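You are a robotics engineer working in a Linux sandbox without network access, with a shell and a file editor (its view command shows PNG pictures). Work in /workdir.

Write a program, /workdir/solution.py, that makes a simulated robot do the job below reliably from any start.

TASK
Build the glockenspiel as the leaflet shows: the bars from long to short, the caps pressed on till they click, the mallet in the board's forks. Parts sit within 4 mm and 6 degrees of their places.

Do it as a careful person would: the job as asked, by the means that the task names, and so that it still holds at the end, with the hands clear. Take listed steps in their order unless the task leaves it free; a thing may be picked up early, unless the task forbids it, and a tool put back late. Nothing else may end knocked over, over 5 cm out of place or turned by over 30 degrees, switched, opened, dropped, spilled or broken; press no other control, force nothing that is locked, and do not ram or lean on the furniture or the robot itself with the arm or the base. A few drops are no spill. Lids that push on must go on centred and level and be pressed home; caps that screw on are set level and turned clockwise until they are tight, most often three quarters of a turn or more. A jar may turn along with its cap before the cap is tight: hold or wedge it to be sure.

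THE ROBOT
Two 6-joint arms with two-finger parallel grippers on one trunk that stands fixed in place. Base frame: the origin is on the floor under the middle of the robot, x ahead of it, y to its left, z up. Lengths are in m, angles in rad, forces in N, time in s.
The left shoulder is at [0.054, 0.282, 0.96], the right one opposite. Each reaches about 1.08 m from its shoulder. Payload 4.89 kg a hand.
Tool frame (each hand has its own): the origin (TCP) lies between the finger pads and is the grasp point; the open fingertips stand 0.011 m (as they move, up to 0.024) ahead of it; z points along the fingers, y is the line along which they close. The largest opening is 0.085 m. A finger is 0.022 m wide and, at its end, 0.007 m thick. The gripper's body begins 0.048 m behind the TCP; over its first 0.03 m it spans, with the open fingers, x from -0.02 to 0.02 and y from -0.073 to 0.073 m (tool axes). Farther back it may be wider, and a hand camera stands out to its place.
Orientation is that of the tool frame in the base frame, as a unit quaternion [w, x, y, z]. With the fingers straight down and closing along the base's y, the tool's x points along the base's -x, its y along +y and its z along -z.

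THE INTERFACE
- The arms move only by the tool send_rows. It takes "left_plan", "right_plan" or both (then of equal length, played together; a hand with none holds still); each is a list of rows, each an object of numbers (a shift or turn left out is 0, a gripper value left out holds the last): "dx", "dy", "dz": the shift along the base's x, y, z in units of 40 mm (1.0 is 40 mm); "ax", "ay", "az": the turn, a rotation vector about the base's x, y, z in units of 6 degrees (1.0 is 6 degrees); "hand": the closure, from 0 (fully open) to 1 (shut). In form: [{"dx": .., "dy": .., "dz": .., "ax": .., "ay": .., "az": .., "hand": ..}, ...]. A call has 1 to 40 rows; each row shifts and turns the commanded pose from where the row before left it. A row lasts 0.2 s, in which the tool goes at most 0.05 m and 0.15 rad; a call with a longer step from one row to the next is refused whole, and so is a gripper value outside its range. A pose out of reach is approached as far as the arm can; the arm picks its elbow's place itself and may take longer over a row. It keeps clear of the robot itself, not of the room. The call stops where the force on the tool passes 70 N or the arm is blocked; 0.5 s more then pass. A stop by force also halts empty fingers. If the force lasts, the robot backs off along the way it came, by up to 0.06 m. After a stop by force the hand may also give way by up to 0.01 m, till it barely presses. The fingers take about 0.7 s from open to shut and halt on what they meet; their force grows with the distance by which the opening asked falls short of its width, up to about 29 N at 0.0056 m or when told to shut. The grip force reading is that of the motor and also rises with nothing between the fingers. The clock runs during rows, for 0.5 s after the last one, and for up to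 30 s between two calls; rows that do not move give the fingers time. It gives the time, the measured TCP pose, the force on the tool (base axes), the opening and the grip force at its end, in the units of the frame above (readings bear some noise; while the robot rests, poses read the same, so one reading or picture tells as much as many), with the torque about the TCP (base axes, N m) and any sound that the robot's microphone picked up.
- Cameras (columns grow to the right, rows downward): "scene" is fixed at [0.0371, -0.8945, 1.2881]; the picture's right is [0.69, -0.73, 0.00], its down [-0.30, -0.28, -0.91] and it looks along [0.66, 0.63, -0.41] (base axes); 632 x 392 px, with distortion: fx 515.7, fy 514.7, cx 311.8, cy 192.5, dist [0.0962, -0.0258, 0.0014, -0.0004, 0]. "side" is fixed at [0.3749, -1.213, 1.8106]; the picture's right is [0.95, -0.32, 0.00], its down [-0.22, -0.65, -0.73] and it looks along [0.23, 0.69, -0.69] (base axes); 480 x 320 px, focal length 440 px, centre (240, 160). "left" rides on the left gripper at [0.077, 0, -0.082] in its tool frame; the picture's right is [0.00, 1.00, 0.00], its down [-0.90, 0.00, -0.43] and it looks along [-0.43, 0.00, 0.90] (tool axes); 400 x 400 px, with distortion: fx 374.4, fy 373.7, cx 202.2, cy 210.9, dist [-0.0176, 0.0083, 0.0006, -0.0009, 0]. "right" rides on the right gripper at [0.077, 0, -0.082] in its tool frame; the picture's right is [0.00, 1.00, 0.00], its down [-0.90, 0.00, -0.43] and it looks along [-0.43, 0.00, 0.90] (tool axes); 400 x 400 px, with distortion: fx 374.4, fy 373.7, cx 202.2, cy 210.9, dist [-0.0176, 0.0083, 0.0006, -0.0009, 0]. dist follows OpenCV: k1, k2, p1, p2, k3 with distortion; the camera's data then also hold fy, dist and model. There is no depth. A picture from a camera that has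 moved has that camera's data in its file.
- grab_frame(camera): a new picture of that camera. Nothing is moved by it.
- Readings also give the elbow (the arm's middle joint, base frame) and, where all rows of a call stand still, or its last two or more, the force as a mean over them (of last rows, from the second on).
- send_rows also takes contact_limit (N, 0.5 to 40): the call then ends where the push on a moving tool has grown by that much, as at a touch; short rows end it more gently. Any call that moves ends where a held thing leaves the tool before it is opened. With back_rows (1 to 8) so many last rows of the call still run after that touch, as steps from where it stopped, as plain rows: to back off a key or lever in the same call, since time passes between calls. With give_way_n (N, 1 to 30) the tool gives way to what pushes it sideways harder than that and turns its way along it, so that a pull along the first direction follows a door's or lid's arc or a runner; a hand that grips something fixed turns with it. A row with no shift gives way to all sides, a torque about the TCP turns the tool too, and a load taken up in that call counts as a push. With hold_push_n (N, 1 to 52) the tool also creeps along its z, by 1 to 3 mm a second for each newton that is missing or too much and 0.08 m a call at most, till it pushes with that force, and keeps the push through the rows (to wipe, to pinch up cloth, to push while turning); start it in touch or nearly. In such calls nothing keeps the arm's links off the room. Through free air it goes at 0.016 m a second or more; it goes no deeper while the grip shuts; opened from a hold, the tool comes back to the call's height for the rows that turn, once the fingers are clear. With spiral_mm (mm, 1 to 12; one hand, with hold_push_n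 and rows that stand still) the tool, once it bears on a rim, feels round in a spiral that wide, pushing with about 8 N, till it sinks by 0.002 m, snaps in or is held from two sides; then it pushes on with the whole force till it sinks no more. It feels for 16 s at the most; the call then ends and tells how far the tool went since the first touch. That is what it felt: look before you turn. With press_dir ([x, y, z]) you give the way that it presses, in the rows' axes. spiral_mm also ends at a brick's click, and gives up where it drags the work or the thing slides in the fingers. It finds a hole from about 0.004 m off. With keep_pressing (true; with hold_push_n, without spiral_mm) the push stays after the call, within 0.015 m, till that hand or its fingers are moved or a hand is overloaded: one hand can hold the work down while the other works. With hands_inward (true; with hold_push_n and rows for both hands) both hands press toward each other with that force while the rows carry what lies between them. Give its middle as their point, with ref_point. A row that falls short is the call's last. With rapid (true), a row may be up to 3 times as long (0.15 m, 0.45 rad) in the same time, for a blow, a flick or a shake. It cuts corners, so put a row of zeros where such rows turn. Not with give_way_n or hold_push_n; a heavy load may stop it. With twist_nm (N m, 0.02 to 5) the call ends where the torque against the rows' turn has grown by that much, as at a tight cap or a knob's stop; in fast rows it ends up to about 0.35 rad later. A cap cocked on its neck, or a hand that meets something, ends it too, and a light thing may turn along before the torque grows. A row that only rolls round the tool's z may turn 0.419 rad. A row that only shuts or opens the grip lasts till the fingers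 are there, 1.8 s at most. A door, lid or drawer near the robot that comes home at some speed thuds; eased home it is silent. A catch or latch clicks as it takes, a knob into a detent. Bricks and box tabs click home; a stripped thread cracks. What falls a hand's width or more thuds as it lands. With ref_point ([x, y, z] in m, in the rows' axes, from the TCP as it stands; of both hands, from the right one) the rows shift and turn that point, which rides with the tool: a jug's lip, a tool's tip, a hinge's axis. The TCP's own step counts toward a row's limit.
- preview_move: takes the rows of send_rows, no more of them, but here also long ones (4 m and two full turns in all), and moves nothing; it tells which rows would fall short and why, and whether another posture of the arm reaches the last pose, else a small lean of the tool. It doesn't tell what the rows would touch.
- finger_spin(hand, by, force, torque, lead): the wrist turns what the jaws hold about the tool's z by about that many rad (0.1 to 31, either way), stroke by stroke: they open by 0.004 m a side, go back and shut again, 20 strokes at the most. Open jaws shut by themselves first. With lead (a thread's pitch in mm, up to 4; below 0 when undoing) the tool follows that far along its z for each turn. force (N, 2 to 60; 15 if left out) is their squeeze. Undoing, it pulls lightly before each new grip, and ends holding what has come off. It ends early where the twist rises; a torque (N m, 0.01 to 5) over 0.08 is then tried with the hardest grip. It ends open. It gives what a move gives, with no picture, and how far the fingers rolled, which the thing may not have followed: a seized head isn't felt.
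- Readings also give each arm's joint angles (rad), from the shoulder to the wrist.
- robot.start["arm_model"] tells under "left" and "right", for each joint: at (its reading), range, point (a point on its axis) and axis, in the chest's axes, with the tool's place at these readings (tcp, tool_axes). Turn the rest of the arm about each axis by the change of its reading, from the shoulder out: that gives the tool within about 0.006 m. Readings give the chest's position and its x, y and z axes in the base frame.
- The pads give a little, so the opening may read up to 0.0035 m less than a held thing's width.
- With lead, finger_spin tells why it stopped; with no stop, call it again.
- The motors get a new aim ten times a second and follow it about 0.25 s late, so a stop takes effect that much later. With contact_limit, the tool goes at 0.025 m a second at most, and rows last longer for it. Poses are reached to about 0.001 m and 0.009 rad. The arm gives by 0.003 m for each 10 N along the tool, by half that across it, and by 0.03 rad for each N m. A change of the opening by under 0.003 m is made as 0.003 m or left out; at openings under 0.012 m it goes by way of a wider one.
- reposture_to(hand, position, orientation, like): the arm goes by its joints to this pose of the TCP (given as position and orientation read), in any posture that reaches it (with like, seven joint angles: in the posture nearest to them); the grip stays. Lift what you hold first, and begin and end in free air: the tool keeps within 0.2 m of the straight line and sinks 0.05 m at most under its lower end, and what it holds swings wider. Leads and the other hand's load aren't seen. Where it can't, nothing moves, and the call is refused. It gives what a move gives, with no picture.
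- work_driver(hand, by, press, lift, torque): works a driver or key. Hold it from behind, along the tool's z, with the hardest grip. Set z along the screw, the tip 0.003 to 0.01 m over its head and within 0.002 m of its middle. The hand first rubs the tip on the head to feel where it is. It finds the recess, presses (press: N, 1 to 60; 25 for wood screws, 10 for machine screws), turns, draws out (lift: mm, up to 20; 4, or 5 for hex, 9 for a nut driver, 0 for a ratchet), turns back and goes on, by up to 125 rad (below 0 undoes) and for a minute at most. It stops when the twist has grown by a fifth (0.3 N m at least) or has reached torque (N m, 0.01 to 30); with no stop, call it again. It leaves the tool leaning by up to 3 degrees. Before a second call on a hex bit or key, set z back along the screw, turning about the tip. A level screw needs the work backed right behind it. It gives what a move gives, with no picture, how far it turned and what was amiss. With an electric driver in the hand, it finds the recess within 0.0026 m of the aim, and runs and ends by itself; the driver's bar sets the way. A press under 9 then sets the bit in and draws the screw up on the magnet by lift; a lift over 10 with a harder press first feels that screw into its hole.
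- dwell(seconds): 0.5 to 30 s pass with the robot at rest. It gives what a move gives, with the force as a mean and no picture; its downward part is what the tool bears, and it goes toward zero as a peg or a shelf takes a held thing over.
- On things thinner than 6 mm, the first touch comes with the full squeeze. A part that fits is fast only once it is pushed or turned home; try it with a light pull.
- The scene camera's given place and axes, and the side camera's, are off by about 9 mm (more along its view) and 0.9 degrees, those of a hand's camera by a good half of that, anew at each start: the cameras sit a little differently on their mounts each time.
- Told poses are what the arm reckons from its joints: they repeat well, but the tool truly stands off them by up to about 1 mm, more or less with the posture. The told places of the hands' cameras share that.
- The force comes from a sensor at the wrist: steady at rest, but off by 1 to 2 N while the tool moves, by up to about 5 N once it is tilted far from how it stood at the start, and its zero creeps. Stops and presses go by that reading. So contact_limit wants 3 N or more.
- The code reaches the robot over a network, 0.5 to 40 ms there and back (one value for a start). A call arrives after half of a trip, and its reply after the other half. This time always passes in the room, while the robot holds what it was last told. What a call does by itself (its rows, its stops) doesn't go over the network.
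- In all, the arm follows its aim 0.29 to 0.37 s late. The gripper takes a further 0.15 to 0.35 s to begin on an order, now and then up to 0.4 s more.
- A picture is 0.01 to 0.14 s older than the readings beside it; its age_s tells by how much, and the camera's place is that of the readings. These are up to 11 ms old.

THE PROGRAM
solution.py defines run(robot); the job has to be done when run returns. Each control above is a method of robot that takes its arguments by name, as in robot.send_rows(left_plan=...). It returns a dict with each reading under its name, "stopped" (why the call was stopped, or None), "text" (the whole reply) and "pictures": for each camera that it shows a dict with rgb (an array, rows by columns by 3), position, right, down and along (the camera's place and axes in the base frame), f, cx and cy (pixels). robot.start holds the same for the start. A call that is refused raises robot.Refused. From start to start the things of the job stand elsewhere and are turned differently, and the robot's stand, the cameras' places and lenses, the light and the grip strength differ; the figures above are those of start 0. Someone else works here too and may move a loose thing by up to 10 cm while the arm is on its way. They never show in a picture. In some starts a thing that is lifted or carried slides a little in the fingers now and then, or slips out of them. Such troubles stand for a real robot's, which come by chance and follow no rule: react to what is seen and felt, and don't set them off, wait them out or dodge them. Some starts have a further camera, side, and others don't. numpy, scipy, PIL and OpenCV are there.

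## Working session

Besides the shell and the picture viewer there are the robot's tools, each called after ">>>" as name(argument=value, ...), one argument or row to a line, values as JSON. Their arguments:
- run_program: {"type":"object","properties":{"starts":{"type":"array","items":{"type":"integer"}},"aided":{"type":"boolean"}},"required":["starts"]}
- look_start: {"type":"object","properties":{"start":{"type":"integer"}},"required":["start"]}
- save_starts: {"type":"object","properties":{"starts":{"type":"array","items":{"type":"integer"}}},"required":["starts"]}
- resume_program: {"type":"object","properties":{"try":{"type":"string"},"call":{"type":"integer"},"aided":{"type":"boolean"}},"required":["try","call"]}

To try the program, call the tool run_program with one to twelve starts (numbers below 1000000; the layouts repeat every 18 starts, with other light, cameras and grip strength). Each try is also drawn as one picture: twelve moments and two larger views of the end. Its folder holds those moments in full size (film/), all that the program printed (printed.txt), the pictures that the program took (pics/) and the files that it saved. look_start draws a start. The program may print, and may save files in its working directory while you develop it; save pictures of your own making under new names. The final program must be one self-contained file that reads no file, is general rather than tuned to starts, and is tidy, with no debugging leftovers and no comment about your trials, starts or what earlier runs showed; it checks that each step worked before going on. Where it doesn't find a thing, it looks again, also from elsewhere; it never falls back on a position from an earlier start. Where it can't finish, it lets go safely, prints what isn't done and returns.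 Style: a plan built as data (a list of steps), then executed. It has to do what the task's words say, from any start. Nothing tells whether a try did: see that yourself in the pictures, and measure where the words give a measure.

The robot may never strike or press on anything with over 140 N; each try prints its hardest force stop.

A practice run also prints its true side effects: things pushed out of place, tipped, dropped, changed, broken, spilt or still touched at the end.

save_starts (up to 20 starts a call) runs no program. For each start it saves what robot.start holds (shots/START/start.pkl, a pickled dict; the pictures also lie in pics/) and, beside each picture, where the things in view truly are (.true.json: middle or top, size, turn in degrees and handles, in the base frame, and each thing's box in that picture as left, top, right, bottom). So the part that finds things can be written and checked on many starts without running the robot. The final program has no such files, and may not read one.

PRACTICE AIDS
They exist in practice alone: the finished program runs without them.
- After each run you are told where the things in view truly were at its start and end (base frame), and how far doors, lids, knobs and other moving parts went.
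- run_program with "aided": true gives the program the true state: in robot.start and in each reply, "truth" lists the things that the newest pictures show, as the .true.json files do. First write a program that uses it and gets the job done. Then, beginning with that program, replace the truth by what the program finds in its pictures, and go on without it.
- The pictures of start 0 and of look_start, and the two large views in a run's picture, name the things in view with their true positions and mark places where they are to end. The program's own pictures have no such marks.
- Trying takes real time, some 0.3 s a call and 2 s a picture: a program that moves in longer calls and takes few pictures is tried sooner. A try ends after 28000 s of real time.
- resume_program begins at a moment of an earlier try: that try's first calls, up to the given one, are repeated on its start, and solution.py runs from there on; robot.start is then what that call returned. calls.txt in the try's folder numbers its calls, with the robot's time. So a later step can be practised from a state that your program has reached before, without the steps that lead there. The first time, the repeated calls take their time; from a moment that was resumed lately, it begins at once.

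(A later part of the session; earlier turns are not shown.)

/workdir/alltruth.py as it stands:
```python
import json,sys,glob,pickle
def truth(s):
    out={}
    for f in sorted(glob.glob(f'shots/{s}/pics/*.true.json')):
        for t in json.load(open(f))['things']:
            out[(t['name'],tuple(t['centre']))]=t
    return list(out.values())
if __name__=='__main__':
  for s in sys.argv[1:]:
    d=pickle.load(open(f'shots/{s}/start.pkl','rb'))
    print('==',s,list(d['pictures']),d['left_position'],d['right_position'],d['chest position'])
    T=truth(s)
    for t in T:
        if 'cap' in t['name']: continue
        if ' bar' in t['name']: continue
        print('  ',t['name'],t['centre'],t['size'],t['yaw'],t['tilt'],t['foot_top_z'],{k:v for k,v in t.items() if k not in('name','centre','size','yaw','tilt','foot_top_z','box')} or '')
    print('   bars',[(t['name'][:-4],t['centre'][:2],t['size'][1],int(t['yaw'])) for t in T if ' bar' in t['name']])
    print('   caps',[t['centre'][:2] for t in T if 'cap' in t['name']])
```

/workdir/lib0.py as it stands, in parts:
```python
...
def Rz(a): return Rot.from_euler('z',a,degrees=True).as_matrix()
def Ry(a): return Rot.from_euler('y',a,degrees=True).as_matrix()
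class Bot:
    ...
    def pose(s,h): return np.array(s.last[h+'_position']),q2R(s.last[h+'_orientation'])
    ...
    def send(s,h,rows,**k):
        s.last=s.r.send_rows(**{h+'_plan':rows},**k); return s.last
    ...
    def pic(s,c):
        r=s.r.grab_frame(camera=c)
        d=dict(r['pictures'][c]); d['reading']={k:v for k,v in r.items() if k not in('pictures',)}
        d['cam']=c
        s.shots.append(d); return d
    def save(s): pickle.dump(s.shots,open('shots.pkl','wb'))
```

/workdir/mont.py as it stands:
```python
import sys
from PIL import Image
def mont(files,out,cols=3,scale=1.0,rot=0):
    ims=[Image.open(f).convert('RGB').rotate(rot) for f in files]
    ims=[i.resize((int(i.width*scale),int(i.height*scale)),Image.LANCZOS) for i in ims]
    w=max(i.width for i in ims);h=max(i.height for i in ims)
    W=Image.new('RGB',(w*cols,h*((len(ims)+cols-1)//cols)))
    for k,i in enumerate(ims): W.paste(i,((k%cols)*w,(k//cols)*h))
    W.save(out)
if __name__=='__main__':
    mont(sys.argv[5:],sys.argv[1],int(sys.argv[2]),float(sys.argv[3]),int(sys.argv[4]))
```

View /workdir/v/a.png

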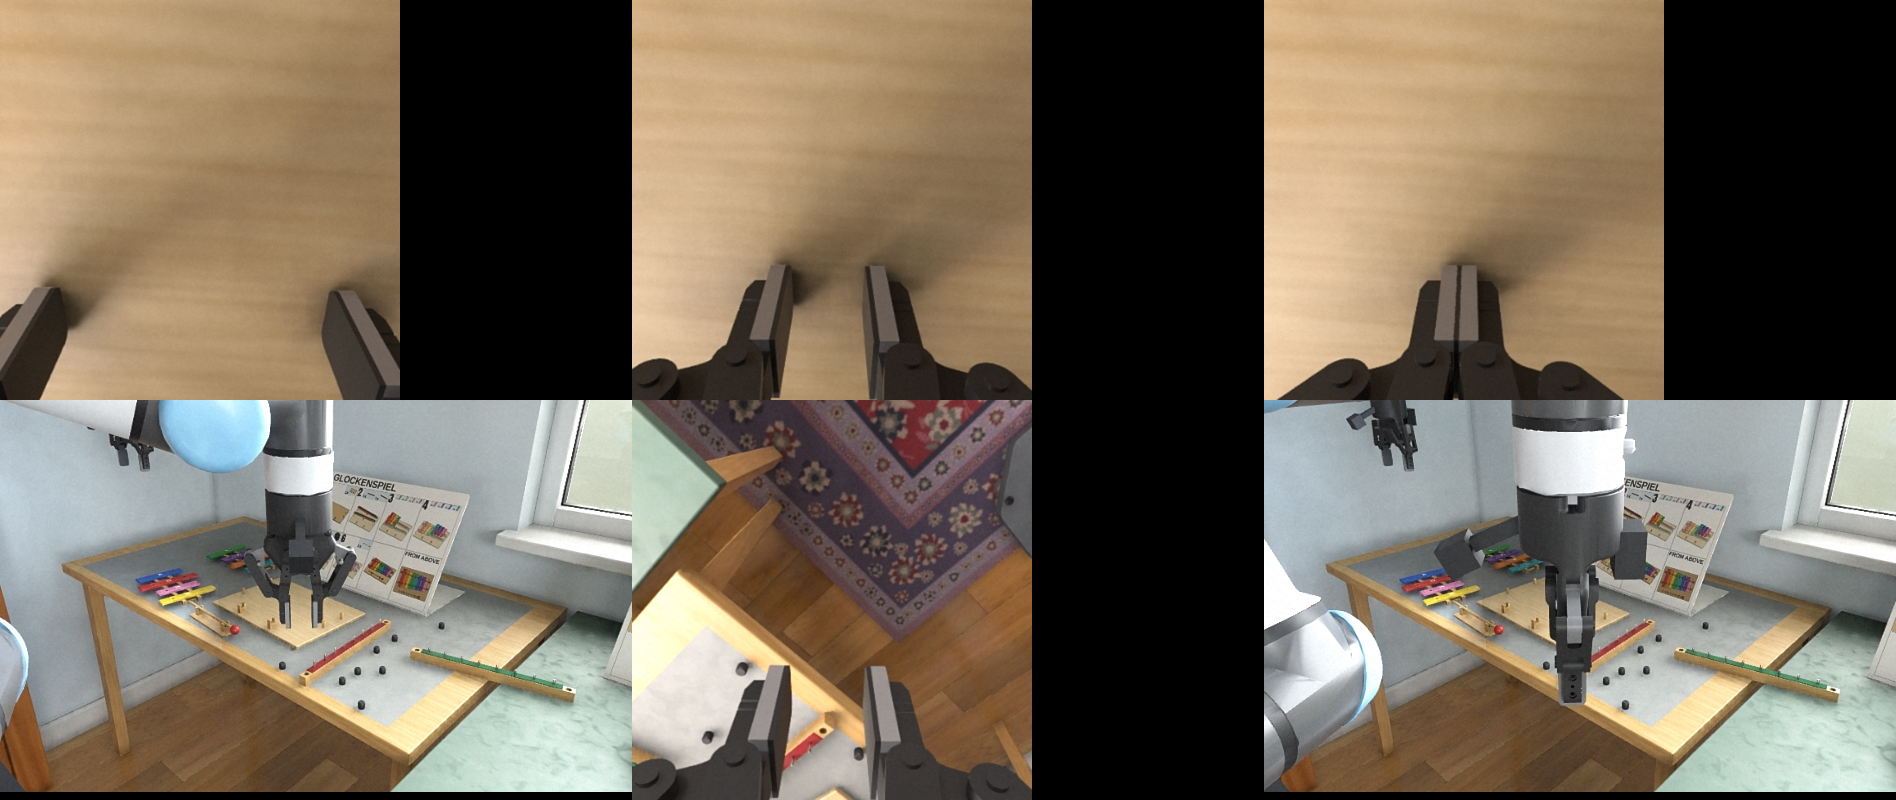

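```bash
cd /workdir
cat > reach.py <<'E'
import numpy as np,json
from alltruth import truth
from scipy.spatial.transform import Rotation as Rot
DOWN=np.diag([-1.,1,-1])
def E(ax,a): return Rot.from_euler(ax,a,degrees=True).as_matrix()
def ext(h,p,R):
    s=1 if h=='L' else -1
    W=p-0.242*R[:,2]-[0.06,0.42*s,0.96]
    r=np.hypot(*W[:2]); t=np.arctan2(W[1],W[0])+s*np.arcsin(0.134/r)
    e=np.array([np.cos(t),np.sin(t),0]); n=np.array([-e[1],e[0],0])
    z5=np.cross(R[:,2],n); z5/=np.linalg.norm(z5)
    Q=W-0.1*z5
    j7=np.degrees(np.arctan2(z5@R[:,1],-z5@R[:,0]))
    return np.hypot(Q@e,Q[2]),j7
def tool(c,yaw,th,ph):
    R=E('z',yaw)@E('x',ph)@E('y',-th)@DOWN
    return c-0.024*R[:,2]-0.009*R[:,0]*min(1,th/10),R
def best(h,c,yaw,th,ph,off):
    o=[]
    for y in (yaw,yaw+180):
        p,R=tool(c+off*np.array([np.cos(np.radians(y)),np.sin(np.radians(y)),0]),y,th,ph)
        d,j=ext(h,p,R)
        if abs(j)<165: o.append(d)
    return min(o)
LIM=0.808
def plan(a,ya,b,yb,offs,free=False):
    out=[]
    for h in 'LR':
        for th in range(0,45,5):
            for ph in range(-40,41,5):
                for off in offs:
                    cost=th+2*abs(ph)+abs(off)*200
                    if out and cost>=min(out)[0]: continue
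                    if best(h,b,yb,th,ph,off)<LIM and best(h,a,ya,th,0 if free else ph,off)<LIM: out.append((cost,h,th,ph,off))
    return ('%s%d/%d/%d'%(min(out)[1:4]+(min(out)[4]*1000,))) if out else 'NONE'
for s in range(18):
    T={t['name']:t for t in truth(s)}
    B=T['glockenspiel board']; Rb=E('z',B['yaw']); cb=np.array(B['centre'][:2]+[0])
    P=lambda u,v,z: cb+Rb@[u/1000,v/1000,0]+[0,0,z]
    o=[]
    for n,v,sg in(('red felted rail',55.6,-1),('green felted rail',-19.6,1)):
        o.append(plan(np.array(T[n]['centre'][:2]+[0.73]),T[n]['yaw'],P(0,v,0.74),B['yaw']+sg*3.3,[0,-0.03,-0.06]))
    o.append('|')
    for i,n in enumerate('red orange yellow green teal blue purple pink'.split()):
        t=T[n+' bar']; o.append(plan(np.array(t['centre'][:2]+[0.731]),t['yaw']+90,P(-112+32*i,18,0.76),B['yaw']+90,[0]))
    o.append('|'); o.append(plan(np.array(T['mallet']['centre'][:2]+[0.735]),T['mallet']['yaw'],P(20,-95,0.74),B['yaw'],[0],True))
    o.append('| pins')
    for i in range(8):
        c=P(-112+32*i,62-13/7*i,0.76); w=''
        for h,sg in(('L',1),('R',-1)):
            y=np.degrees(np.arctan2(c[1]-0.42*sg,c[0]-0.06))+8*sg
            th=[t for t in range(0,46,2) if ext(h,*tool(c,y,t,0))[0]<LIM]
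            w+=h+(str(th[0]) if th else '-')
        o.append(w)
    print(s,' '.join(o))
E
python3 reach.py
```

```text
0 R0/0/0 R0/0/0 | L0/0/0 L5/0/0 L0/0/0 L5/0/0 L10/0/0 L15/0/0 L20/0/0 R0/0/0 | L0/0/0 | pins L4R8 L6R4 L10R0 L14R0 L16R0 L20R0 L24R0 L30R0
1 R0/0/0 R0/0/0 | L0/0/0 L0/0/0 L0/0/0 L0/0/0 L0/0/0 L0/0/0 L0/0/0 L5/0/0 | L0/0/0 | pins L0R14 L0R10 L0R6 L0R2 L0R0 L0R0 L6R0 L10R0
2 R0/0/0 R0/0/0 | L0/0/0 L0/0/0 L0/0/0 L5/0/0 L10/0/0 L20/0/0 L25/0/0 R0/0/0 | L0/0/0 | pins L2R8 L6R4 L8R0 L12R0 L16R0 L20R0 L24R0 L30R0
3 R0/-5/-60 R0/0/0 | L0/0/0 L0/0/0 L0/0/0 L5/0/0 L10/0/0 L10/0/0 L15/0/0 L20/0/0 | L0/0/0 | pins L8R34 L10R28 L12R22 L14R18 L16R12 L18R8 L20R4 L24R0
4 R0/0/0 R0/0/0 | R20/0/0 L20/0/0 R0/0/0 L10/0/0 L5/0/0 L0/0/0 L0/0/0 L0/0/0 | R0/-10/0 | pins L14R0 L8R0 L4R0 L0R0 L0R0 L0R0 L0R0 L0R0
5 R0/0/0 R0/0/0 | L0/0/0 L0/0/0 L0/0/0 L5/0/0 L5/0/0 R5/0/0 L15/0/0 R0/0/0 | L0/0/0 | pins L0R0 L0R0 L4R0 L6R0 L10R0 L14R0 L18R0 L22R0
6 L0/0/0 R0/0/0 | L0/0/0 L0/0/0 L0/0/0 L0/0/0 L0/0/0 L0/0/0 L0/0/0 L0/0/0 | L0/0/0 | pins L0R20 L0R16 L0R10 L0R4 L0R0 L0R0 L0R0 L0R0
7 R0/0/0 R0/0/0 | L0/0/0 L0/0/0 L0/0/0 L0/0/0 L0/0/0 L0/0/0 L0/0/0 R0/0/0 | L0/0/0 | pins L0R12 L0R6 L0R2 L0R0 L0R0 L0R0 L4R0 L10R0
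8 R0/-5/-60 R0/0/0 | L0/0/0 L0/0/0 L0/0/0 L0/0/0 L0/0/0 L0/0/0 L0/0/0 L5/0/0 | L0/0/0 | pins L0R30 L0R26 L0R20 L0R16 L0R12 L4R8 L6R4 L10R0
9 R0/0/0 R5/0/0 | R0/-25/0 L0/25/0 R0/-10/0 L10/5/0 L5/0/0 L0/0/0 L0/0/0 L0/0/0 | L0/0/0 | pins L40R22 L30R14 L22R8 L16R0 L8R0 L2R0 L0R0 L0R0
10 R0/0/0 R0/0/0 | L0/0/0 L0/0/0 L0/0/0 L5/0/0 L10/0/0 R0/0/0 L20/0/0 R0/0/0 | L0/0/0 | pins L0R0 L4R0 L8R0 L12R0 L14R0 L18R0 L24R0 L28R0
11 R5/0/0 R0/0/0 | L0/0/0 L0/0/0 L0/0/0 L0/0/0 L0/0/0 L0/0/0 L0/0/0 L10/0/0 | L0/0/0 | pins L0R16 L0R12 L0R8 L0R4 L0R0 L4R0 L8R0 L12R0
12 R0/0/0 R0/0/0 | R5/0/0 L5/0/0 L0/0/0 L0/0/0 L0/0/0 L0/0/0 L0/0/0 L0/0/0 | R0/-5/0 | pins L0R0 L0R0 L0R0 L0R0 L0R0 L0R0 L0R0 L0R0
13 L0/0/0 R0/0/0 | L0/0/0 L0/0/0 L0/0/0 L0/0/0 L0/0/0 L0/0/0 L0/0/0 L0/0/0 | L0/0/0 | pins L0R20 L0R16 L0R12 L0R6 L0R2 L0R0 L0R0 L0R0
14 R0/0/0 R5/0/0 | L25/0/0 L20/0/0 R0/0/0 L10/0/0 L10/0/0 L0/0/0 L0/0/0 L0/0/0 | R5/-20/0 | pins L10R0 L6R0 L2R0 L0R0 L0R0 L0R0 L0R0 L0R4
15 R0/0/-30 R0/0/0 | L15/0/0 L15/0/0 R5/0/0 L20/0/0 L25/0/0 L25/0/0 L30/0/0 R0/-5/0 | L0/0/0 | pins L24R24 L26R18 L26R12 L28R8 L30R2 L34R0 L36R0 L40R0
16 R0/0/0 R0/0/0 | L0/0/0 L0/0/0 L0/0/0 L0/0/0 L0/0/0 L5/0/0 L10/0/0 R0/0/0 | L0/0/0 | pins L0R0 L0R0 L0R0 L0R0 L4R0 L8R0 L14R0 L18R0
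17 L0/0/0 L0/0/0 | L0/0/0 L0/0/0 L0/0/0 L0/0/0 L0/0/0 L0/0/0 L0/0/0 L0/0/0 | L0/0/0 | pins L0R- L0R- L0R- L0R- L0R- L0R- L0R- L0R-
```

```bash
cd /workdir; cat lib0.py > solution.py; cat >> solution.py <<'E'
def Rx(a): return Rot.from_euler('x',a,degrees=True).as_matrix()
class Bot2(Bot):
    def __init__(s,robot):
        super().__init__(robot); s.aim={h:s.pose(h) for h in('left','right')}
    def mk(s,h,p,R,step):
        p0,R0=s.aim[h]; d=np.array(p)-p0; rv=Rot.from_matrix(R@R0.T).as_rotvec()
        n=int(max(1,np.ceil(np.linalg.norm(d)/step),np.ceil(np.linalg.norm(rv)/0.13)))
        s.aim[h]=(np.array(p),R)
        return [dict(zip(['dx','dy','dz','ax','ay','az'],map(float,np.r_[d/n/0.04,np.degrees(rv)/n/6]))) for _ in range(n)]
    def path(s,h,ps,step=0.04,**k):
        rows=[]
        for p,R in ps: rows+=s.mk(h,p,R,step)
        return s.send(h,rows,**k)
    def err(s,h,p,R):
        p1,R1=s.pose(h); return p1-p,Rot.from_matrix(R1@R.T).as_rotvec()
    def show(s,tag,h,p,R):
        e,r=s.err(h,p,R); print(tag,np.round(e*1000,1),np.round(np.degrees(r),2),s.last['stopped'] or '')
def run(robot):
    b=Bot2(robot); h='left'; rng=np.random.default_rng(0)
    for k in range(6):
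        P=np.array([0.80,0.05,0.85])+rng.uniform(-1,1,3)*[0.08,0.12,0.02]; R=Rz(rng.uniform(-20,20))@Ry(-25)@DOWN
        b.path(h,[(P,R)]); b.show('--far',h,P,R)
        A,RA=P.copy(),R
        for i in range(3):
            b.path(h,[(A+[0,0,0.01],RA)] if k%2 else [(A+[-0.003,0.003,0.01],Rz(1)@RA)]+[(A+[-0.003,0.003,0.01],Rz(1)@RA)]*1)
            b.path(h,[(A,RA)],step=0.005); b.show('  pass',h,P,R)
            e,r=b.err(h,P,R)
            if i<2: A=A-e; RA=Rot.from_rotvec(-r).as_matrix()@RA
        D=np.array([0,0,-0.008])
        b.path(h,[(A+D,RA)],step=0.002,contact_limit=5); b.show('  down',h,P+D,R)
        b.path(h,[(A+2*D,RA)],step=0.002,contact_limit=5); b.show('  down',h,P+2*D,R)
    def look(h,c,yaw,th,ph,dist,row=0.0):
        R=Rz(yaw)@Rx(ph)@Ry(-th)@DOWN
        cam=np.array([0.077,0,-0.082]); al=np.array([-0.43,0,0.903]); dn=np.array([-0.903,0,-0.43])
        p=np.array(c)-R@(cam+dist*(al+row*dn))
        b.path(h,[(p,R)]); b.show('look',h,p,R); b.pic(h)
    for yaw,th,d in [(0,0,0.25),(90,0,0.22),(-90,0,0.22),(45,-20,0.22),(-45,20,0.25),(0,-25,0.2),(0,20,0.2)]:
        look('left',[0.713,0.218,0.737],yaw,th,0,d)
    look('left',[0.97,0.233,0.737],0,10,0,0.25); look('left',[0.97,0.233,0.737],-40,10,0,0.25)
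    b.path('left',[(np.array([0.45,0.45,1.08]),DOWN)])
    for c,yaw,th,d in [([0.827,-0.09,0.73],0,0,0.40),([0.80,-0.09,0.73],0,-15,0.36),([0.827,-0.09,0.73],80,5,0.33),([0.845,-0.2,0.73],0,0,0.2),([0.845,-0.2,0.73],70,10,0.2),([0.845,0.02,0.73],0,15,0.2),([0.845,0.02,0.73],70,15,0.2),
        ([0.70,-0.09,0.74],0,0,0.25),([0.70,-0.05,0.74],0,20,0.25),([0.70,-0.05,0.74],90,0,0.25),
        ([0.769,-0.329,0.74],90,0,0.33),([0.70,-0.329,0.74],90,20,0.2),([0.84,-0.329,0.74],90,20,0.2),([0.72,-0.329,0.74],0,0,0.2),([0.72,-0.329,0.74],-90,10,0.2),
        ([0.881,-0.572,0.74],10,10,0.34),([0.865,-0.5,0.74],10,20,0.2),([0.865,-0.5,0.74],-50,10,0.2)]:
        look('right',c,yaw,th,0,d)
    b.save()
E
```

```text
(no output)
```

>>> run_program(
  starts=[0],
)

```text
start 0: the program ran to its end; ended at 149 s after 109 calls; force stops 0; side effects: none; picture: runs/007_start0/film.png
truly, at the start (base frame, m): glockenspiel board middle [0.827, -0.09, 0.735], turned -93.0 degrees; red felted rail middle [0.769, -0.329, 0.739], turned -178.0 degrees; green felted rail middle [0.881, -0.572, 0.736], turned -76.0 degrees; red bar middle [0.717, 0.245, 0.734], turned -98.0 degrees; orange bar middle [0.97, 0.206, 0.734], turned -90.0 degrees; yellow bar middle [0.701, 0.136, 0.734], turned -98.0 degrees; green bar middle [0.97, 0.316, 0.734], turned -90.0 degrees; teal bar middle [0.97, 0.151, 0.734], turned -90.0 degrees; blue bar middle [0.725, 0.299, 0.734], turned -98.0 degrees; purple bar middle [0.97, 0.261, 0.734], turned -90.0 degrees; pink bar middle [0.709, 0.19, 0.734], turned -98.0 degrees; mallet middle [0.662, -0.013, 0.741], turned -96.0 degrees; pin cap middle [0.677, -0.386, 0.726], turned -179.0 degrees; pin cap middle [0.758, -0.42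, 0.726], turned -43.0 degrees; pin cap middle [0.813, -0.366, 0.726], turned -170.0 degrees; pin cap middle [0.723, -0.387, 0.726], turned 35.0 degrees
truly, at the end (base frame, m): glockenspiel board middle [0.827, -0.09, 0.735], turned -93.0 degrees; red felted rail middle [0.769, -0.329, 0.739], turned -178.0 degrees; green felted rail middle [0.881, -0.572, 0.736], turned -76.0 degrees; red bar middle [0.717, 0.245, 0.734], turned -98.0 degrees; orange bar middle [0.97, 0.206, 0.734], turned -90.0 degrees; yellow bar middle [0.701, 0.136, 0.734], turned -98.0 degrees; green bar middle [0.97, 0.316, 0.734], turned -90.0 degrees; teal bar middle [0.97, 0.151, 0.734], turned -90.0 degrees; blue bar middle [0.725, 0.299, 0.734], turned -98.0 degrees; purple bar middle [0.97, 0.261, 0.734], turned -90.0 degrees; pink bar middle [0.709, 0.19, 0.734], turned -98.0 degrees; mallet middle [0.662, -0.013, 0.741], turned -96.0 degrees; pin cap middle [0.677, -0.386, 0.726], turned -179.0 degrees; pin cap middle [0.758, -0.42, 0.726], turned -43.0 degrees; pin cap middle [0.813, -0.366, 0.726], turned -170.0 degrees; pin cap middle [0.723, -0.387, 0.726], turned 35.0 degrees
.05  0.06] 
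  down [ 0.2  0.2 -0.4] [-0.22 -0.05  0.06] 
--far [ 0.5 -0.4  0.8] [-0.41  0.16  0.02] 
  pass [ 0.3 -0.5  0.7] [-0.31  0.05  0.15] 
  pass [ 0.3 -0.5 -0.2] [0.41 0.11 0.08] 
  pass [-0.5  0.3  0.5] [ 0.09 -0.25 -0.47] 
  down [-0.3  0.7  0.5] [ 0.09 -0.25 -0.47] 
  down [-0.3  0.4 -0.1] [ 0.09 -0.25 -0.47] 
--far [ 0.9 -0.1  0.8] [-0.16 -0.31  0.16] 
  pass [ 0.3 -0.   1.1] [-0.07 -0.3   0.32] 
  pass [ 0.3 -0.5  0.2] [-0.09  0.5  -0.09] 
  pass [ 0.1 -0.3  0.1] [ 0.06 -0.12 -0.15] 
  down [-0.2 -0.1  0.1] [ 0.06 -0.12 -0.15] 
  down [-0.1 -0.1  0.1] [ 0.06 -0.12 -0.15] 
--far [ 0.1 -0.9  1. ] [-0.08 -0.1   0.02] 
  pass [ 0.4 -0.5  1.1] [0.02 0.   0.15] 
  pass [-0.1 -0.2 -0.2] [0.02 0.   0.15] 
  pass [0.4 0.5 0. ] [ 0.01  0.   -0.31] 
  down [0.5 0.4 0.6] [ 0.01  0.   -0.31] 
  down [0.5 0.7 0.1] [ 0.01  0.   -0.31] 
--far [ 0.4 -0.5  1.5] [-0.03  0.04  0.03] 
  pass [ 0.1 -0.1  1.3] [-0.05  0.04  0.15] 
  pass [ 0.3 -0.1  0.1] [ 0.02  0.04 -0.19] 
  pass [-0.   0.1  0.5] [0.04 0.04 0.28] 
  down [ 0.4 -0.1  0.1] [0.04 0.04 0.28] 
  down [ 0.2  0.1 -0.4] [0.04 0.04 0.28] 
--far [-0.1  0.5  1.5] [-0.02 -0.34  0.1 ] 
  pass [0.4 0.2 1.7] [-0.02 -0.34  0.1 ] 
  pass [0.3 0.2 0.1] [-0.03  0.49 -0.02] 
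  pass [-0.   0.1  0.3] [-0.02 -0.21  0.09] 
  down [-0.  -0.1  0.2] [-0.02 -0.21  0.09] 
  down [ 0.3 -0.   0.2] [-0.02 -0.21  0.09] 
look [ 0.4 -0.3  2.4] [-0.23 -0.23  0.23] 
look [ 0.2 -0.9  2.5] [-0.08  0.08  0.16] 
look [ 0.3 -1.2  2. ] [-0.    0.16 -0.16] 
look [ 0.6 -1.6  1. ] [-0.13  0.16  0.05] 
look [ 0.7 -1.4  1.8] [0.08 0.17 0.24] 
look [ 0.4 -1.5  1.6] [-0.04  0.18  0.36] 
look [ 0.5 -1.2  1.3] [-0.15 -0.15  0.21] 
look [ 0.8 -1.1  1.7] [-0.14  0.13  0.33] 
look [ 0.8 -1.2  1.4] [0.11 0.08 0.22] 
look [-0.1  1.2 -0.5] [0. 0. 0.] 
look [-0.2  1.1  0.2] [ 0.13 -0.3   0.1 ] 
look [ 0.5 -0.6  0.4] [-0.11  0.12  0.01] 
look [-0.1 -0.1  0. ] [ 0.11  0.11 -0.11] 
look [-0.4  0.7 -0. ] [-0.05 -0.12 -0.05] 
look [ 0.4  0.8 -0.5] [-0.21  0.18 -0.14] 
look [ 0.8  0.2 -0.5] [-0.01 -0.16  0.02] 
look [0.  0.  0.1] [-0.34  0.   -0.34] 
look [-0.1  0.4 -0.4] [-0.17 -0.17 -0.38] 
look [ 0.   0.5 -0.1] [-0.   -0.16  0.16] 
look [ 0.2  0.6 -0.3] [ 0.08 -0.08  0.  ] 
look [ 0.6  0.8 -0.4] [0.03 0.15 0.11] 
look [-0.1  1.4 -0.6] [-0.05  0.09 -0.07] 
look [ 0.8  0.2 -0.1] [ 0.    0.11 -0.34] 
look [1.  0.3 0.2] [ 0.18  0.24 -0.1 ] 
look [ 1.6  0.5 -0.5] [-0.    0.44  0.14] 
look [1.8 1.1 0.1] [-0.16  0.34 -0.01] 
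look [2.  0.8 0.5] [ 0.04  0.11 -0.1 ]
```

```bash
cd /workdir; D=$(ls -d runs/* | tail -1); echo $D; cat $D/printed.txt
```

```text
runs/007_start0
--far [-0.  -0.6  0.8] [0.2  0.25 0.03] 
  pass [-0.1 -0.8  0.6] [-0.24 -0.16  0.07] 
  pass [ 0.3  0.2 -0. ] [0.2  0.25 0.03] 
  pass [-0.2  0.4 -0.1] [-0.22 -0.05  0.06] 
  down [-0.   0.2  0.6] [-0.22 -0.05  0.06] 
  down [ 0.2  0.2 -0.4] [-0.22 -0.05  0.06] 
--far [ 0.5 -0.4  0.8] [-0.41  0.16  0.02] 
  pass [ 0.3 -0.5  0.7] [-0.31  0.05  0.15] 
  pass [ 0.3 -0.5 -0.2] [0.41 0.11 0.08] 
  pass [-0.5  0.3  0.5] [ 0.09 -0.25 -0.47] 
  down [-0.3  0.7  0.5] [ 0.09 -0.25 -0.47] 
  down [-0.3  0.4 -0.1] [ 0.09 -0.25 -0.47] 
--far [ 0.9 -0.1  0.8] [-0.16 -0.31  0.16] 
  pass [ 0.3 -0.   1.1] [-0.07 -0.3   0.32] 
  pass [ 0.3 -0.5  0.2] [-0.09  0.5  -0.09] 
  pass [ 0.1 -0.3  0.1] [ 0.06 -0.12 -0.15] 
  down [-0.2 -0.1  0.1] [ 0.06 -0.12 -0.15] 
  down [-0.1 -0.1  0.1] [ 0.06 -0.12 -0.15] 
--far [ 0.1 -0.9  1. ] [-0.08 -0.1   0.02] 
  pass [ 0.4 -0.5  1.1] [0.02 0.   0.15] 
  pass [-0.1 -0.2 -0.2] [0.02 0.   0.15] 
  pass [0.4 0.5 0. ] [ 0.01  0.   -0.31] 
  down [0.5 0.4 0.6] [ 0.01  0.   -0.31] 
  down [0.5 0.7 0.1] [ 0.01  0.   -0.31] 
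--far [ 0.4 -0.5  1.5] [-0.03  0.04  0.03] 
  pass [ 0.1 -0.1  1.3] [-0.05  0.04  0.15] 
  pass [ 0.3 -0.1  0.1] [ 0.02  0.04 -0.19] 
  pass [-0.   0.1  0.5] [0.04 0.04 0.28] 
  down [ 0.4 -0.1  0.1] [0.04 0.04 0.28] 
  down [ 0.2  0.1 -0.4] [0.04 0.04 0.28] 
--far [-0.1  0.5  1.5] [-0.02 -0.34  0.1 ] 
  pass [0.4 0.2 1.7] [-0.02 -0.34  0.1 ] 
  pass [0.3 0.2 0.1] [-0.03  0.49 -0.02] 
  pass [-0.   0.1  0.3] [-0.02 -0.21  0.09] 
  down [-0.  -0.1  0.2] [-0.02 -0.21  0.09] 
  down [ 0.3 -0.   0.2] [-0.02 -0.21  0.09] 
look [ 0.4 -0.3  2.4] [-0.23 -0.23  0.23] 
look [ 0.2 -0.9  2.5] [-0.08  0.08  0.16] 
look [ 0.3 -1.2  2. ] [-0.    0.16 -0.16] 
look [ 0.6 -1.6  1. ] [-0.13  0.16  0.05] 
look [ 0.7 -1.4  1.8] [0.08 0.17 0.24] 
look [ 0.4 -1.5  1.6] [-0.04  0.18  0.36] 
look [ 0.5 -1.2  1.3] [-0.15 -0.15  0.21] 
look [ 0.8 -1.1  1.7] [-0.14  0.13  0.33] 
look [ 0.8 -1.2  1.4] [0.11 0.08 0.22] 
look [-0.1  1.2 -0.5] [0. 0. 0.] 
look [-0.2  1.1  0.2] [ 0.13 -0.3   0.1 ] 
look [ 0.5 -0.6  0.4] [-0.11  0.12  0.01] 
look [-0.1 -0.1  0. ] [ 0.11  0.11 -0.11] 
look [-0.4  0.7 -0. ] [-0.05 -0.12 -0.05] 
look [ 0.4  0.8 -0.5] [-0.21  0.18 -0.14] 
look [ 0.8  0.2 -0.5] [-0.01 -0.16  0.02] 
look [0.  0.  0.1] [-0.34  0.   -0.34] 
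look [-0.1  0.4 -0.4] [-0.17 -0.17 -0.38] 
look [ 0.   0.5 -0.1] [-0.   -0.16  0.16] 
look [ 0.2  0.6 -0.3] [ 0.08 -0.08  0.  ] 
look [ 0.6  0.8 -0.4] [0.03 0.15 0.11] 
look [-0.1  1.4 -0.6] [-0.05  0.09 -0.07] 
look [ 0.8  0.2 -0.1] [ 0.    0.11 -0.34] 
look [1.  0.3 0.2] [ 0.18  0.24 -0.1 ] 
look [ 1.6  0.5 -0.5] [-0.    0.44  0.14] 
look [1.8 1.1 0.1] [-0.16  0.34 -0.01] 
look [2.  0.8 0.5] [ 0.04  0.11 -0.1 ] 
```

```bash
cd /workdir; cp runs/007_start0/shots.pkl model_shots.pkl; python3 - <<'E'
s=open('solution.py').read()
open('lib1.py','w').write(s[:s.index('def run(robot)')])
E
cat lib1.py > solution.py; cat >> solution.py <<'E'
def run(robot):
    b=Bot2(robot); h='left'; rng=np.random.default_rng(0)
    P=np.array([0.86,0.0,0.85]); R=Rz(-7)@Ry(-20)@DOWN
    b.path(h,[(P,R)]); b.show('--far',h,P,R)
    def trial(tag,away,step,zeros=0,n=6,**k):
        out=[]
        for i in range(n):
            d,r=away()
            rows=b.mk(h,P+d,Rot.from_rotvec(np.radians(r)).as_matrix()@R,0.04)+[{'dx':0}]*2+b.mk(h,P,R,step)+[{'dx':0}]*zeros
            b.send(h,rows,**k); e,r=b.err(h,P,R); out.append(np.r_[e*1000,np.degrees(r)])
        out=np.array(out); print(tag,'mean',np.round(out.mean(0),2),'sd',np.round(out.std(0),2))
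    U=lambda: (lambda v:v/np.linalg.norm(v))(rng.normal(size=3))
    Z=np.zeros(3)
    trial('A v10 1row',lambda:(np.array([0,0,0.01]),Z),0.04)
    trial('B v10 5row',lambda:(np.array([0,0,0.01]),Z),0.002)
    trial('B2 v10 20row',lambda:(np.array([0,0,0.01]),Z),0.0005)
    trial('B3 v4 1row',lambda:(np.array([0,0,0.004]),Z),0.04)
    trial('D rnd 1row',lambda:(0.01*U(),Z),0.04)
    trial('E rnd zeros',lambda:(0.01*U(),Z),0.04,5)
    trial('E2 rnd slow',lambda:(0.006*U(),Z),0.0005)
    trial('F fix rot',lambda:(np.array([0,0,0.01]),np.array([0,0,2.])),0.04)
    trial('F2 fix rot slow',lambda:(np.array([0,0,0.01]),np.array([0,0,2.])),0.001)
    trial('F3 fix -rot slow',lambda:(np.array([0,0,0.01]),np.array([0,0,-2.])),0.001)
    trial('G rnd rot',lambda:(0.01*U(),2*U()),0.04)
    trial('G2 rnd rot slow',lambda:(0.01*U(),2*U()),0.001)
    trial('A v10 1row',lambda:(np.array([0,0,0.01]),Z),0.04)
    trial('C v10 cl',lambda:(np.array([0,0,0.01]),Z),0.002,contact_limit=5)
    trial('A v10 1row',lambda:(np.array([0,0,0.01]),Z),0.04)
E
```

```text
(no output)
```

>>> run_program(
  starts=[0],
)

```text
start 0: the program ran to its end; ended at 227 s after 91 calls; force stops 0; side effects: none; picture: runs/008_start0/film.png
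truly, at the start (base frame, m): glockenspiel board middle [0.827, -0.09, 0.735], turned -93.0 degrees; red felted rail middle [0.769, -0.329, 0.739], turned -178.0 degrees; green felted rail middle [0.881, -0.572, 0.736], turned -76.0 degrees; red bar middle [0.717, 0.245, 0.734], turned -98.0 degrees; orange bar middle [0.97, 0.206, 0.734], turned -90.0 degrees; yellow bar middle [0.701, 0.136, 0.734], turned -98.0 degrees; green bar middle [0.97, 0.316, 0.734], turned -90.0 degrees; teal bar middle [0.97, 0.151, 0.734], turned -90.0 degrees; blue bar middle [0.725, 0.299, 0.734], turned -98.0 degrees; purple bar middle [0.97, 0.261, 0.734], turned -90.0 degrees; pink bar middle [0.709, 0.19, 0.734], turned -98.0 degrees; mallet middle [0.662, -0.013, 0.741], turned -96.0 degrees; pin cap middle [0.677, -0.386, 0.726], turned -179.0 degrees; pin cap middle [0.758, -0.42, 0.726], turned -43.0 degrees; pin cap middle [0.813, -0.366, 0.726], turned -170.0 degrees; pin cap middle [0.723, -0.387, 0.726], turned 35.0 degrees
truly, at the end (base frame, m): glockenspiel board middle [0.827, -0.09, 0.735], turned -93.0 degrees; red felted rail middle [0.769, -0.329, 0.739], turned -178.0 degrees; green felted rail middle [0.881, -0.572, 0.736], turned -76.0 degrees; red bar middle [0.717, 0.245, 0.734], turned -98.0 degrees; orange bar middle [0.97, 0.206, 0.734], turned -90.0 degrees; yellow bar middle [0.701, 0.136, 0.734], turned -98.0 degrees; green bar middle [0.97, 0.316, 0.734], turned -90.0 degrees; teal bar middle [0.97, 0.151, 0.734], turned -90.0 degrees; blue bar middle [0.725, 0.299, 0.734], turned -98.0 degrees; purple bar middle [0.97, 0.261, 0.734], turned -90.0 degrees; pink bar middle [0.709, 0.19, 0.734], turned -98.0 degrees; mallet middle [0.662, -0.013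, 0.741], turned -96.0 degrees; pin cap middle [0.677, -0.386, 0.726], turned -179.0 degrees; pin cap middle [0.758, -0.42, 0.726], turned -43.0 degrees; pin cap middle [0.813, -0.366, 0.726], turned -170.0 degrees; pin cap middle [0.723, -0.387, 0.726], turned 35.0 degrees
--far [-0.6 -1.  -0.1] [-0.06  0.04  0.12] 
A v10 1row mean [-0.02 -0.45 -0.35 -0.06  0.04  0.12] sd [0.04 0.1  0.14 0.   0.   0.  ]
B v10 5row mean [-0.07 -0.7  -0.8  -0.12  0.04  0.11] sd [0.07 0.06 0.24 0.06 0.   0.01]
B2 v10 20row mean [-0.15 -0.53 -2.97 -0.17  0.05  0.08] sd [0.14 0.19 0.92 0.01 0.   0.04]
B3 v4 1row mean [-0.23 -0.48 -4.32 -0.16  0.05  0.02] sd [0.05 0.04 0.12 0.01 0.   0.05]
D rnd 1row mean [-0.17 -0.4  -4.08 -0.12  0.06  0.09] sd [0.16 0.29 0.37 0.06 0.04 0.08]
E rnd zeros mean [-0.1  -0.68 -4.22 -0.17  0.05  0.08] sd [0.29 0.16 0.32 0.01 0.   0.04]
E2 rnd slow mean [ 0.27 -0.33 -4.52 -0.16  0.05  0.08] sd [0.42 0.25 0.43 0.05 0.   0.03]
F fix rot mean [ 0.03 -0.27 -4.6  -0.09  0.08  0.15] sd [0.09 0.12 0.13 0.08 0.13 0.05]
F2 fix rot slow mean [-0.1  -0.37 -4.32  0.07 -0.06 -0.03] sd [0.06 0.07 0.29 0.01 0.08 0.11]
F3 fix -rot slow mean [ 0.12 -0.33 -3.78  0.17 -0.01 -0.15] sd [0.07 0.11 0.37 0.07 0.05 0.04]
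G rnd rot mean [-0.05 -0.07 -3.65  0.01 -0.06 -0.02] sd [0.32 0.25 0.32 0.07 0.14 0.16]
G2 rnd rot slow mean [ 0.65 -0.88 -4.6  -0.12 -0.07 -0.06] sd [0.15 0.36 0.43 0.06 0.14 0.11]
A v10 1row mean [ 1.   -1.8  -5.22 -0.03  0.15 -0.05] sd [0.14 0.12 0.26 0.01 0.   0.06]
C v10 cl mean [ 1.2  -1.72 -5.97 -0.02  0.15 -0.09] sd [0.   0.04 0.34 0.01 0.   0.04]
A v10 1row mean [ 0.93 -1.7  -6.37 -0.02  0.15 -0.07] sd [0.11 0.06 0.19 0.01 0.   0.05]
```

```bash
cd /workdir; python3 - <<'E'
import pickle
from PIL import Image
S=pickle.load(open('model_shots.pkl','rb'))
def m(ids,out,cols,sc):
    w=int(400*sc)
    W=Image.new('RGB',(w*cols,w*((len(ids)+cols-1)//cols)))
    for k,i in enumerate(ids): W.paste(Image.fromarray(S[i]['rgb']).resize((w,w),Image.LANCZOS),((k%cols)*w,(k//cols)*w))
    W.save(out)
m([0,1,6,7,9,13,14,17,20,22,25,26],'v/a.png',4,1.1)
E
```

```text
(no output)
```

View /workdir/v/a.png

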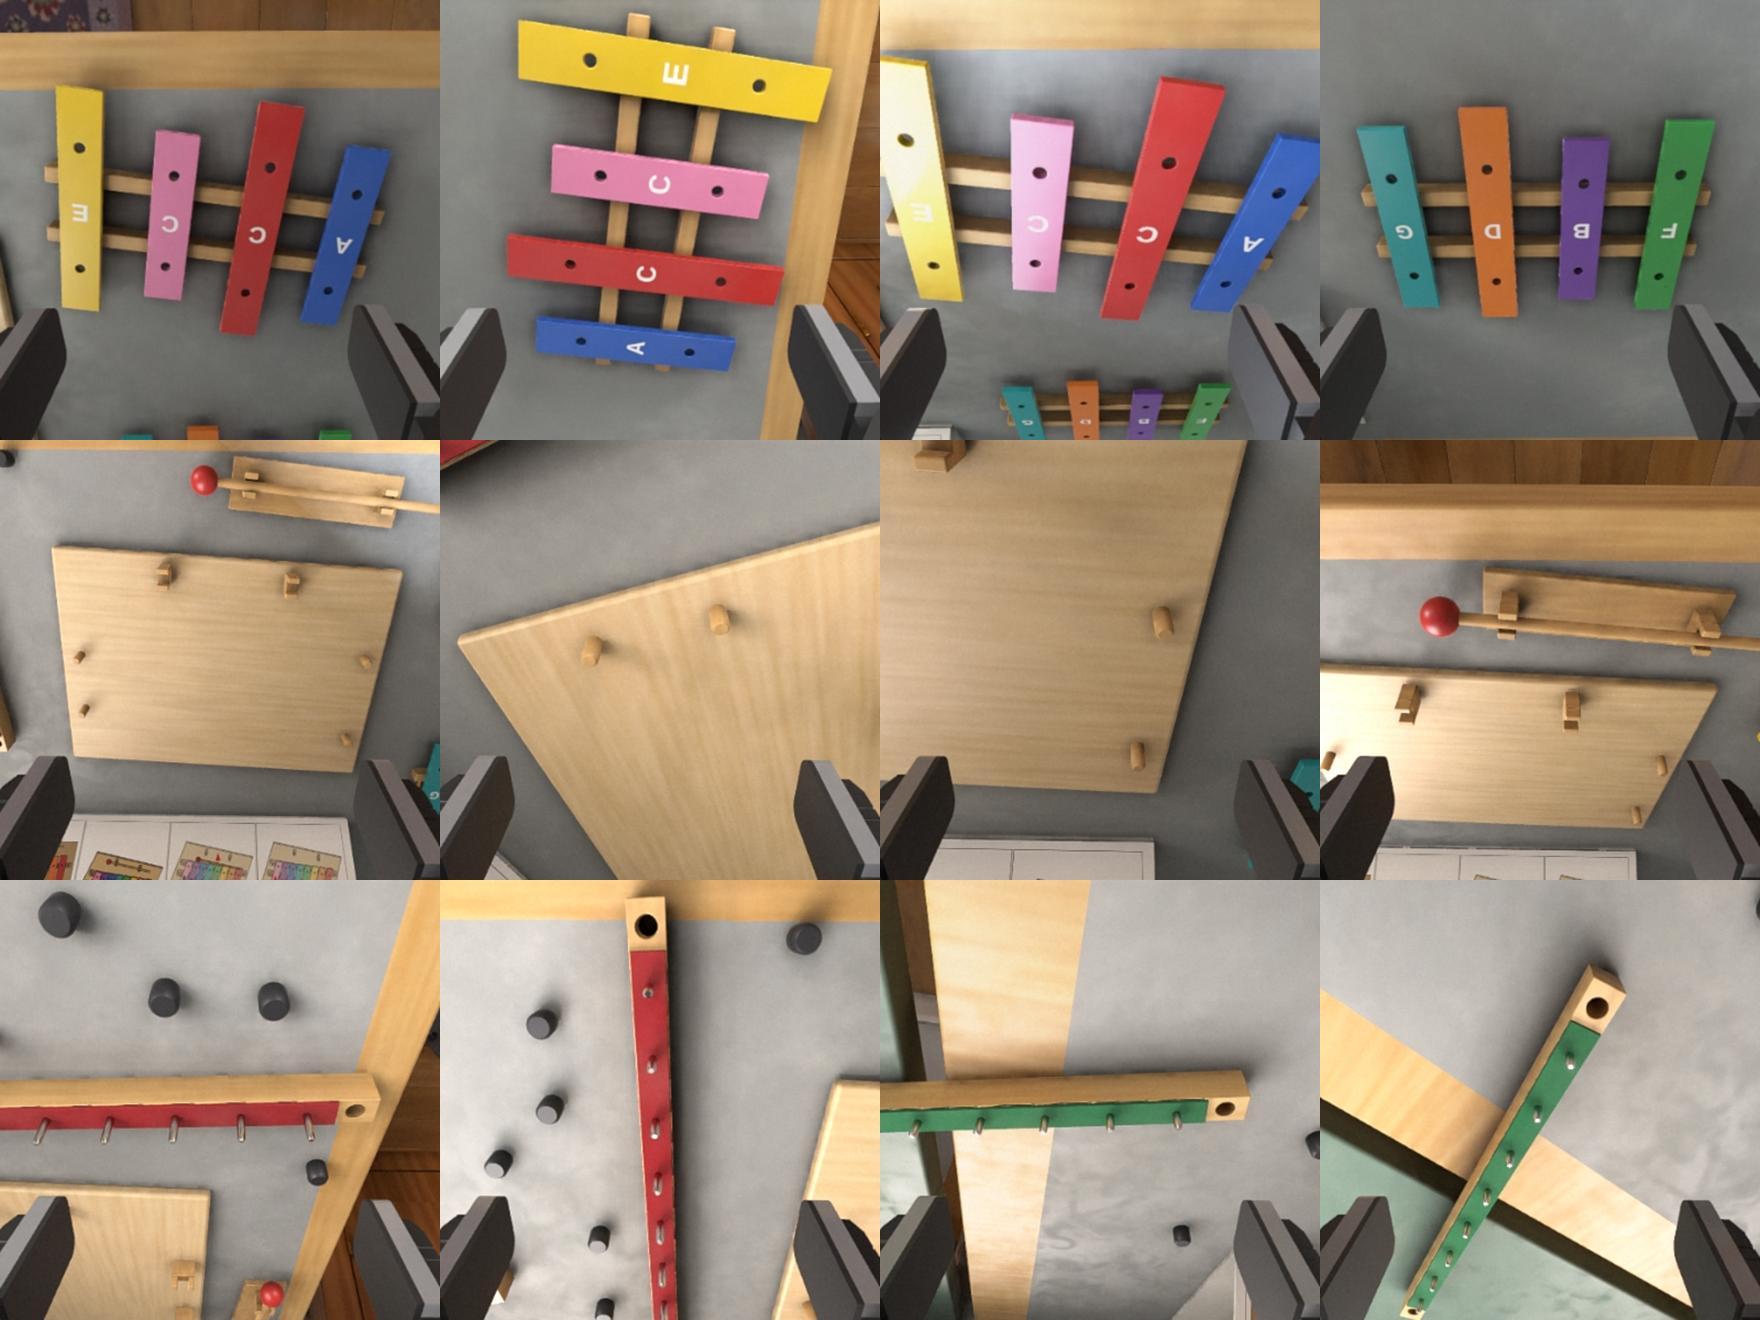

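```bash
cd /workdir
cat > colstat.py <<'E'
import pickle,numpy as np,cv2,glob,os
from alltruth import truth
from collections import defaultdict
def proj(d,X):
    Rc=np.array([d['right'],d['down'],d['along']]);K=np.array([[d['f'],0,d['cx']],[0,d.get('fy',d['f']),d['cy']],[0,0,1]])
    Xc=Rc@(np.array(X)-d['position'])
    return cv2.projectPoints(Xc[None],np.zeros(3),np.zeros(3),K,np.array(d.get('dist',[0]*5),float))[0][0,0]
st=defaultdict(list)
for s in os.listdir('shots'):
    P=pickle.load(open(f'shots/{s}/start.pkl','rb'))['pictures']
    for c in('left','right'):
        d=P[c]; im=cv2.GaussianBlur(d['rgb'].astype(np.float32)/255,(0,0),1); hsv=cv2.cvtColor(im,cv2.COLOR_RGB2HSV)
        g=hsv[(hsv[...,1]<0.25)&(hsv[...,2]>0.3)]; gg=im[(hsv[...,1]<0.25)&(hsv[...,2]>0.3)]
        m=np.median(gg,0); st['greyrgb'].append(m/m[1])
        for t in truth(s):
            if 'cap' in t['name'] or 'mallet' in t['name']: continue
            u,v=proj(d,t['centre'])
            if not(10<u<390 and 10<v<280): continue
            r=5 if 'rail' not in t['name'] else 9
            w=hsv[int(v)-r-3:int(v)+r+4,int(u)-r:int(u)+r+1].reshape(-1,3)
            if 'rail' in t['name']:
                k=(np.abs((w[:,0]-(355 if 'red' in t['name'] else 145)+180)%360-180)<22)&(w[:,1]>.3); w=w[k]
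                if len(w)<20: continue
            w=w[w[:,1]>=np.median(w[:,1])]; w[:,0]=(w[:,0]+20)%360-20
            st[t['name']].append(np.median(w,0))
for k,v in st.items():
    v=np.array(v); print(k,len(v),*[np.round(np.percentile(v[:,i],[0,10,50,90,100]),2) for i in range(3)])
E
python3 colstat.py; python3 mont.py v/a.png 6 0.75 0 shots/{1,2,3,4,5,6,7,8,10,13,14,15}/pics/000_left.png shots/{1,2,3,5,6,7,8,10,11,13,14,15}/pics/000_right.png
```

```text
greyrgb 52 [0.89 0.97 1.01 1.07 1.16] [1. 1. 1. 1. 1.] [0.88 0.92 0.97 1.04 1.07]
red bar 22 [-10.21  -3.85  -0.52   2.33   2.64] [0.36 0.55 0.66 0.71 0.75] [0.42 0.57 0.7  0.87 0.92]
yellow bar 21 [42.98 43.69 53.29 59.58 60.04] [0.24 0.31 0.5  0.7  0.76] [0.51 0.62 0.9  1.   1.  ]
blue bar 21 [219.55 221.58 222.16 222.78 223.29] [0.47 0.62 0.68 0.73 0.73] [0.48 0.51 0.63 0.81 0.9 ]
pink bar 23 [-19.48 294.87 323.75 336.87 338.3 ] [0.16 0.18 0.3  0.41 0.42] [0.5  0.66 0.86 0.99 1.  ]
red felted rail 10 [-2.38 -1.48  0.32  1.21  1.22] [0.68 0.68 0.69 0.71 0.72] [0.48 0.48 0.56 0.67 0.82]
green felted rail 7 [128.67 129.6  133.24 137.91 140.19] [0.44 0.44 0.47 0.49 0.5 ] [0.3  0.32 0.43 0.44 0.45]
teal bar 5 [178.18 178.71 179.52 181.63 182.55] [0.53 0.54 0.6  0.66 0.7 ] [0.36 0.36 0.41 0.6  0.68]
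orange bar 2 [22.39 22.54 23.12 23.71 23.85] [0.78 0.78 0.78 0.78 0.78] [0.55 0.57 0.67 0.77 0.79]
green bar 1 [123.19 123.19 123.19 123.19 123.19] [0.53 0.53 0.53 0.53 0.53] [0.39 0.39 0.39 0.39 0.39]
purple bar 2 [272.16 272.48 273.79 275.09 275.41] [0.48 0.48 0.48 0.49 0.49] [0.33 0.33 0.35 0.36 0.36]
glockenspiel board 1 [36.6 36.6 36.6 36.6 36.6] [0.39 0.39 0.39 0.39 0.39] [0.62 0.62 0.62 0.62 0.62]
```

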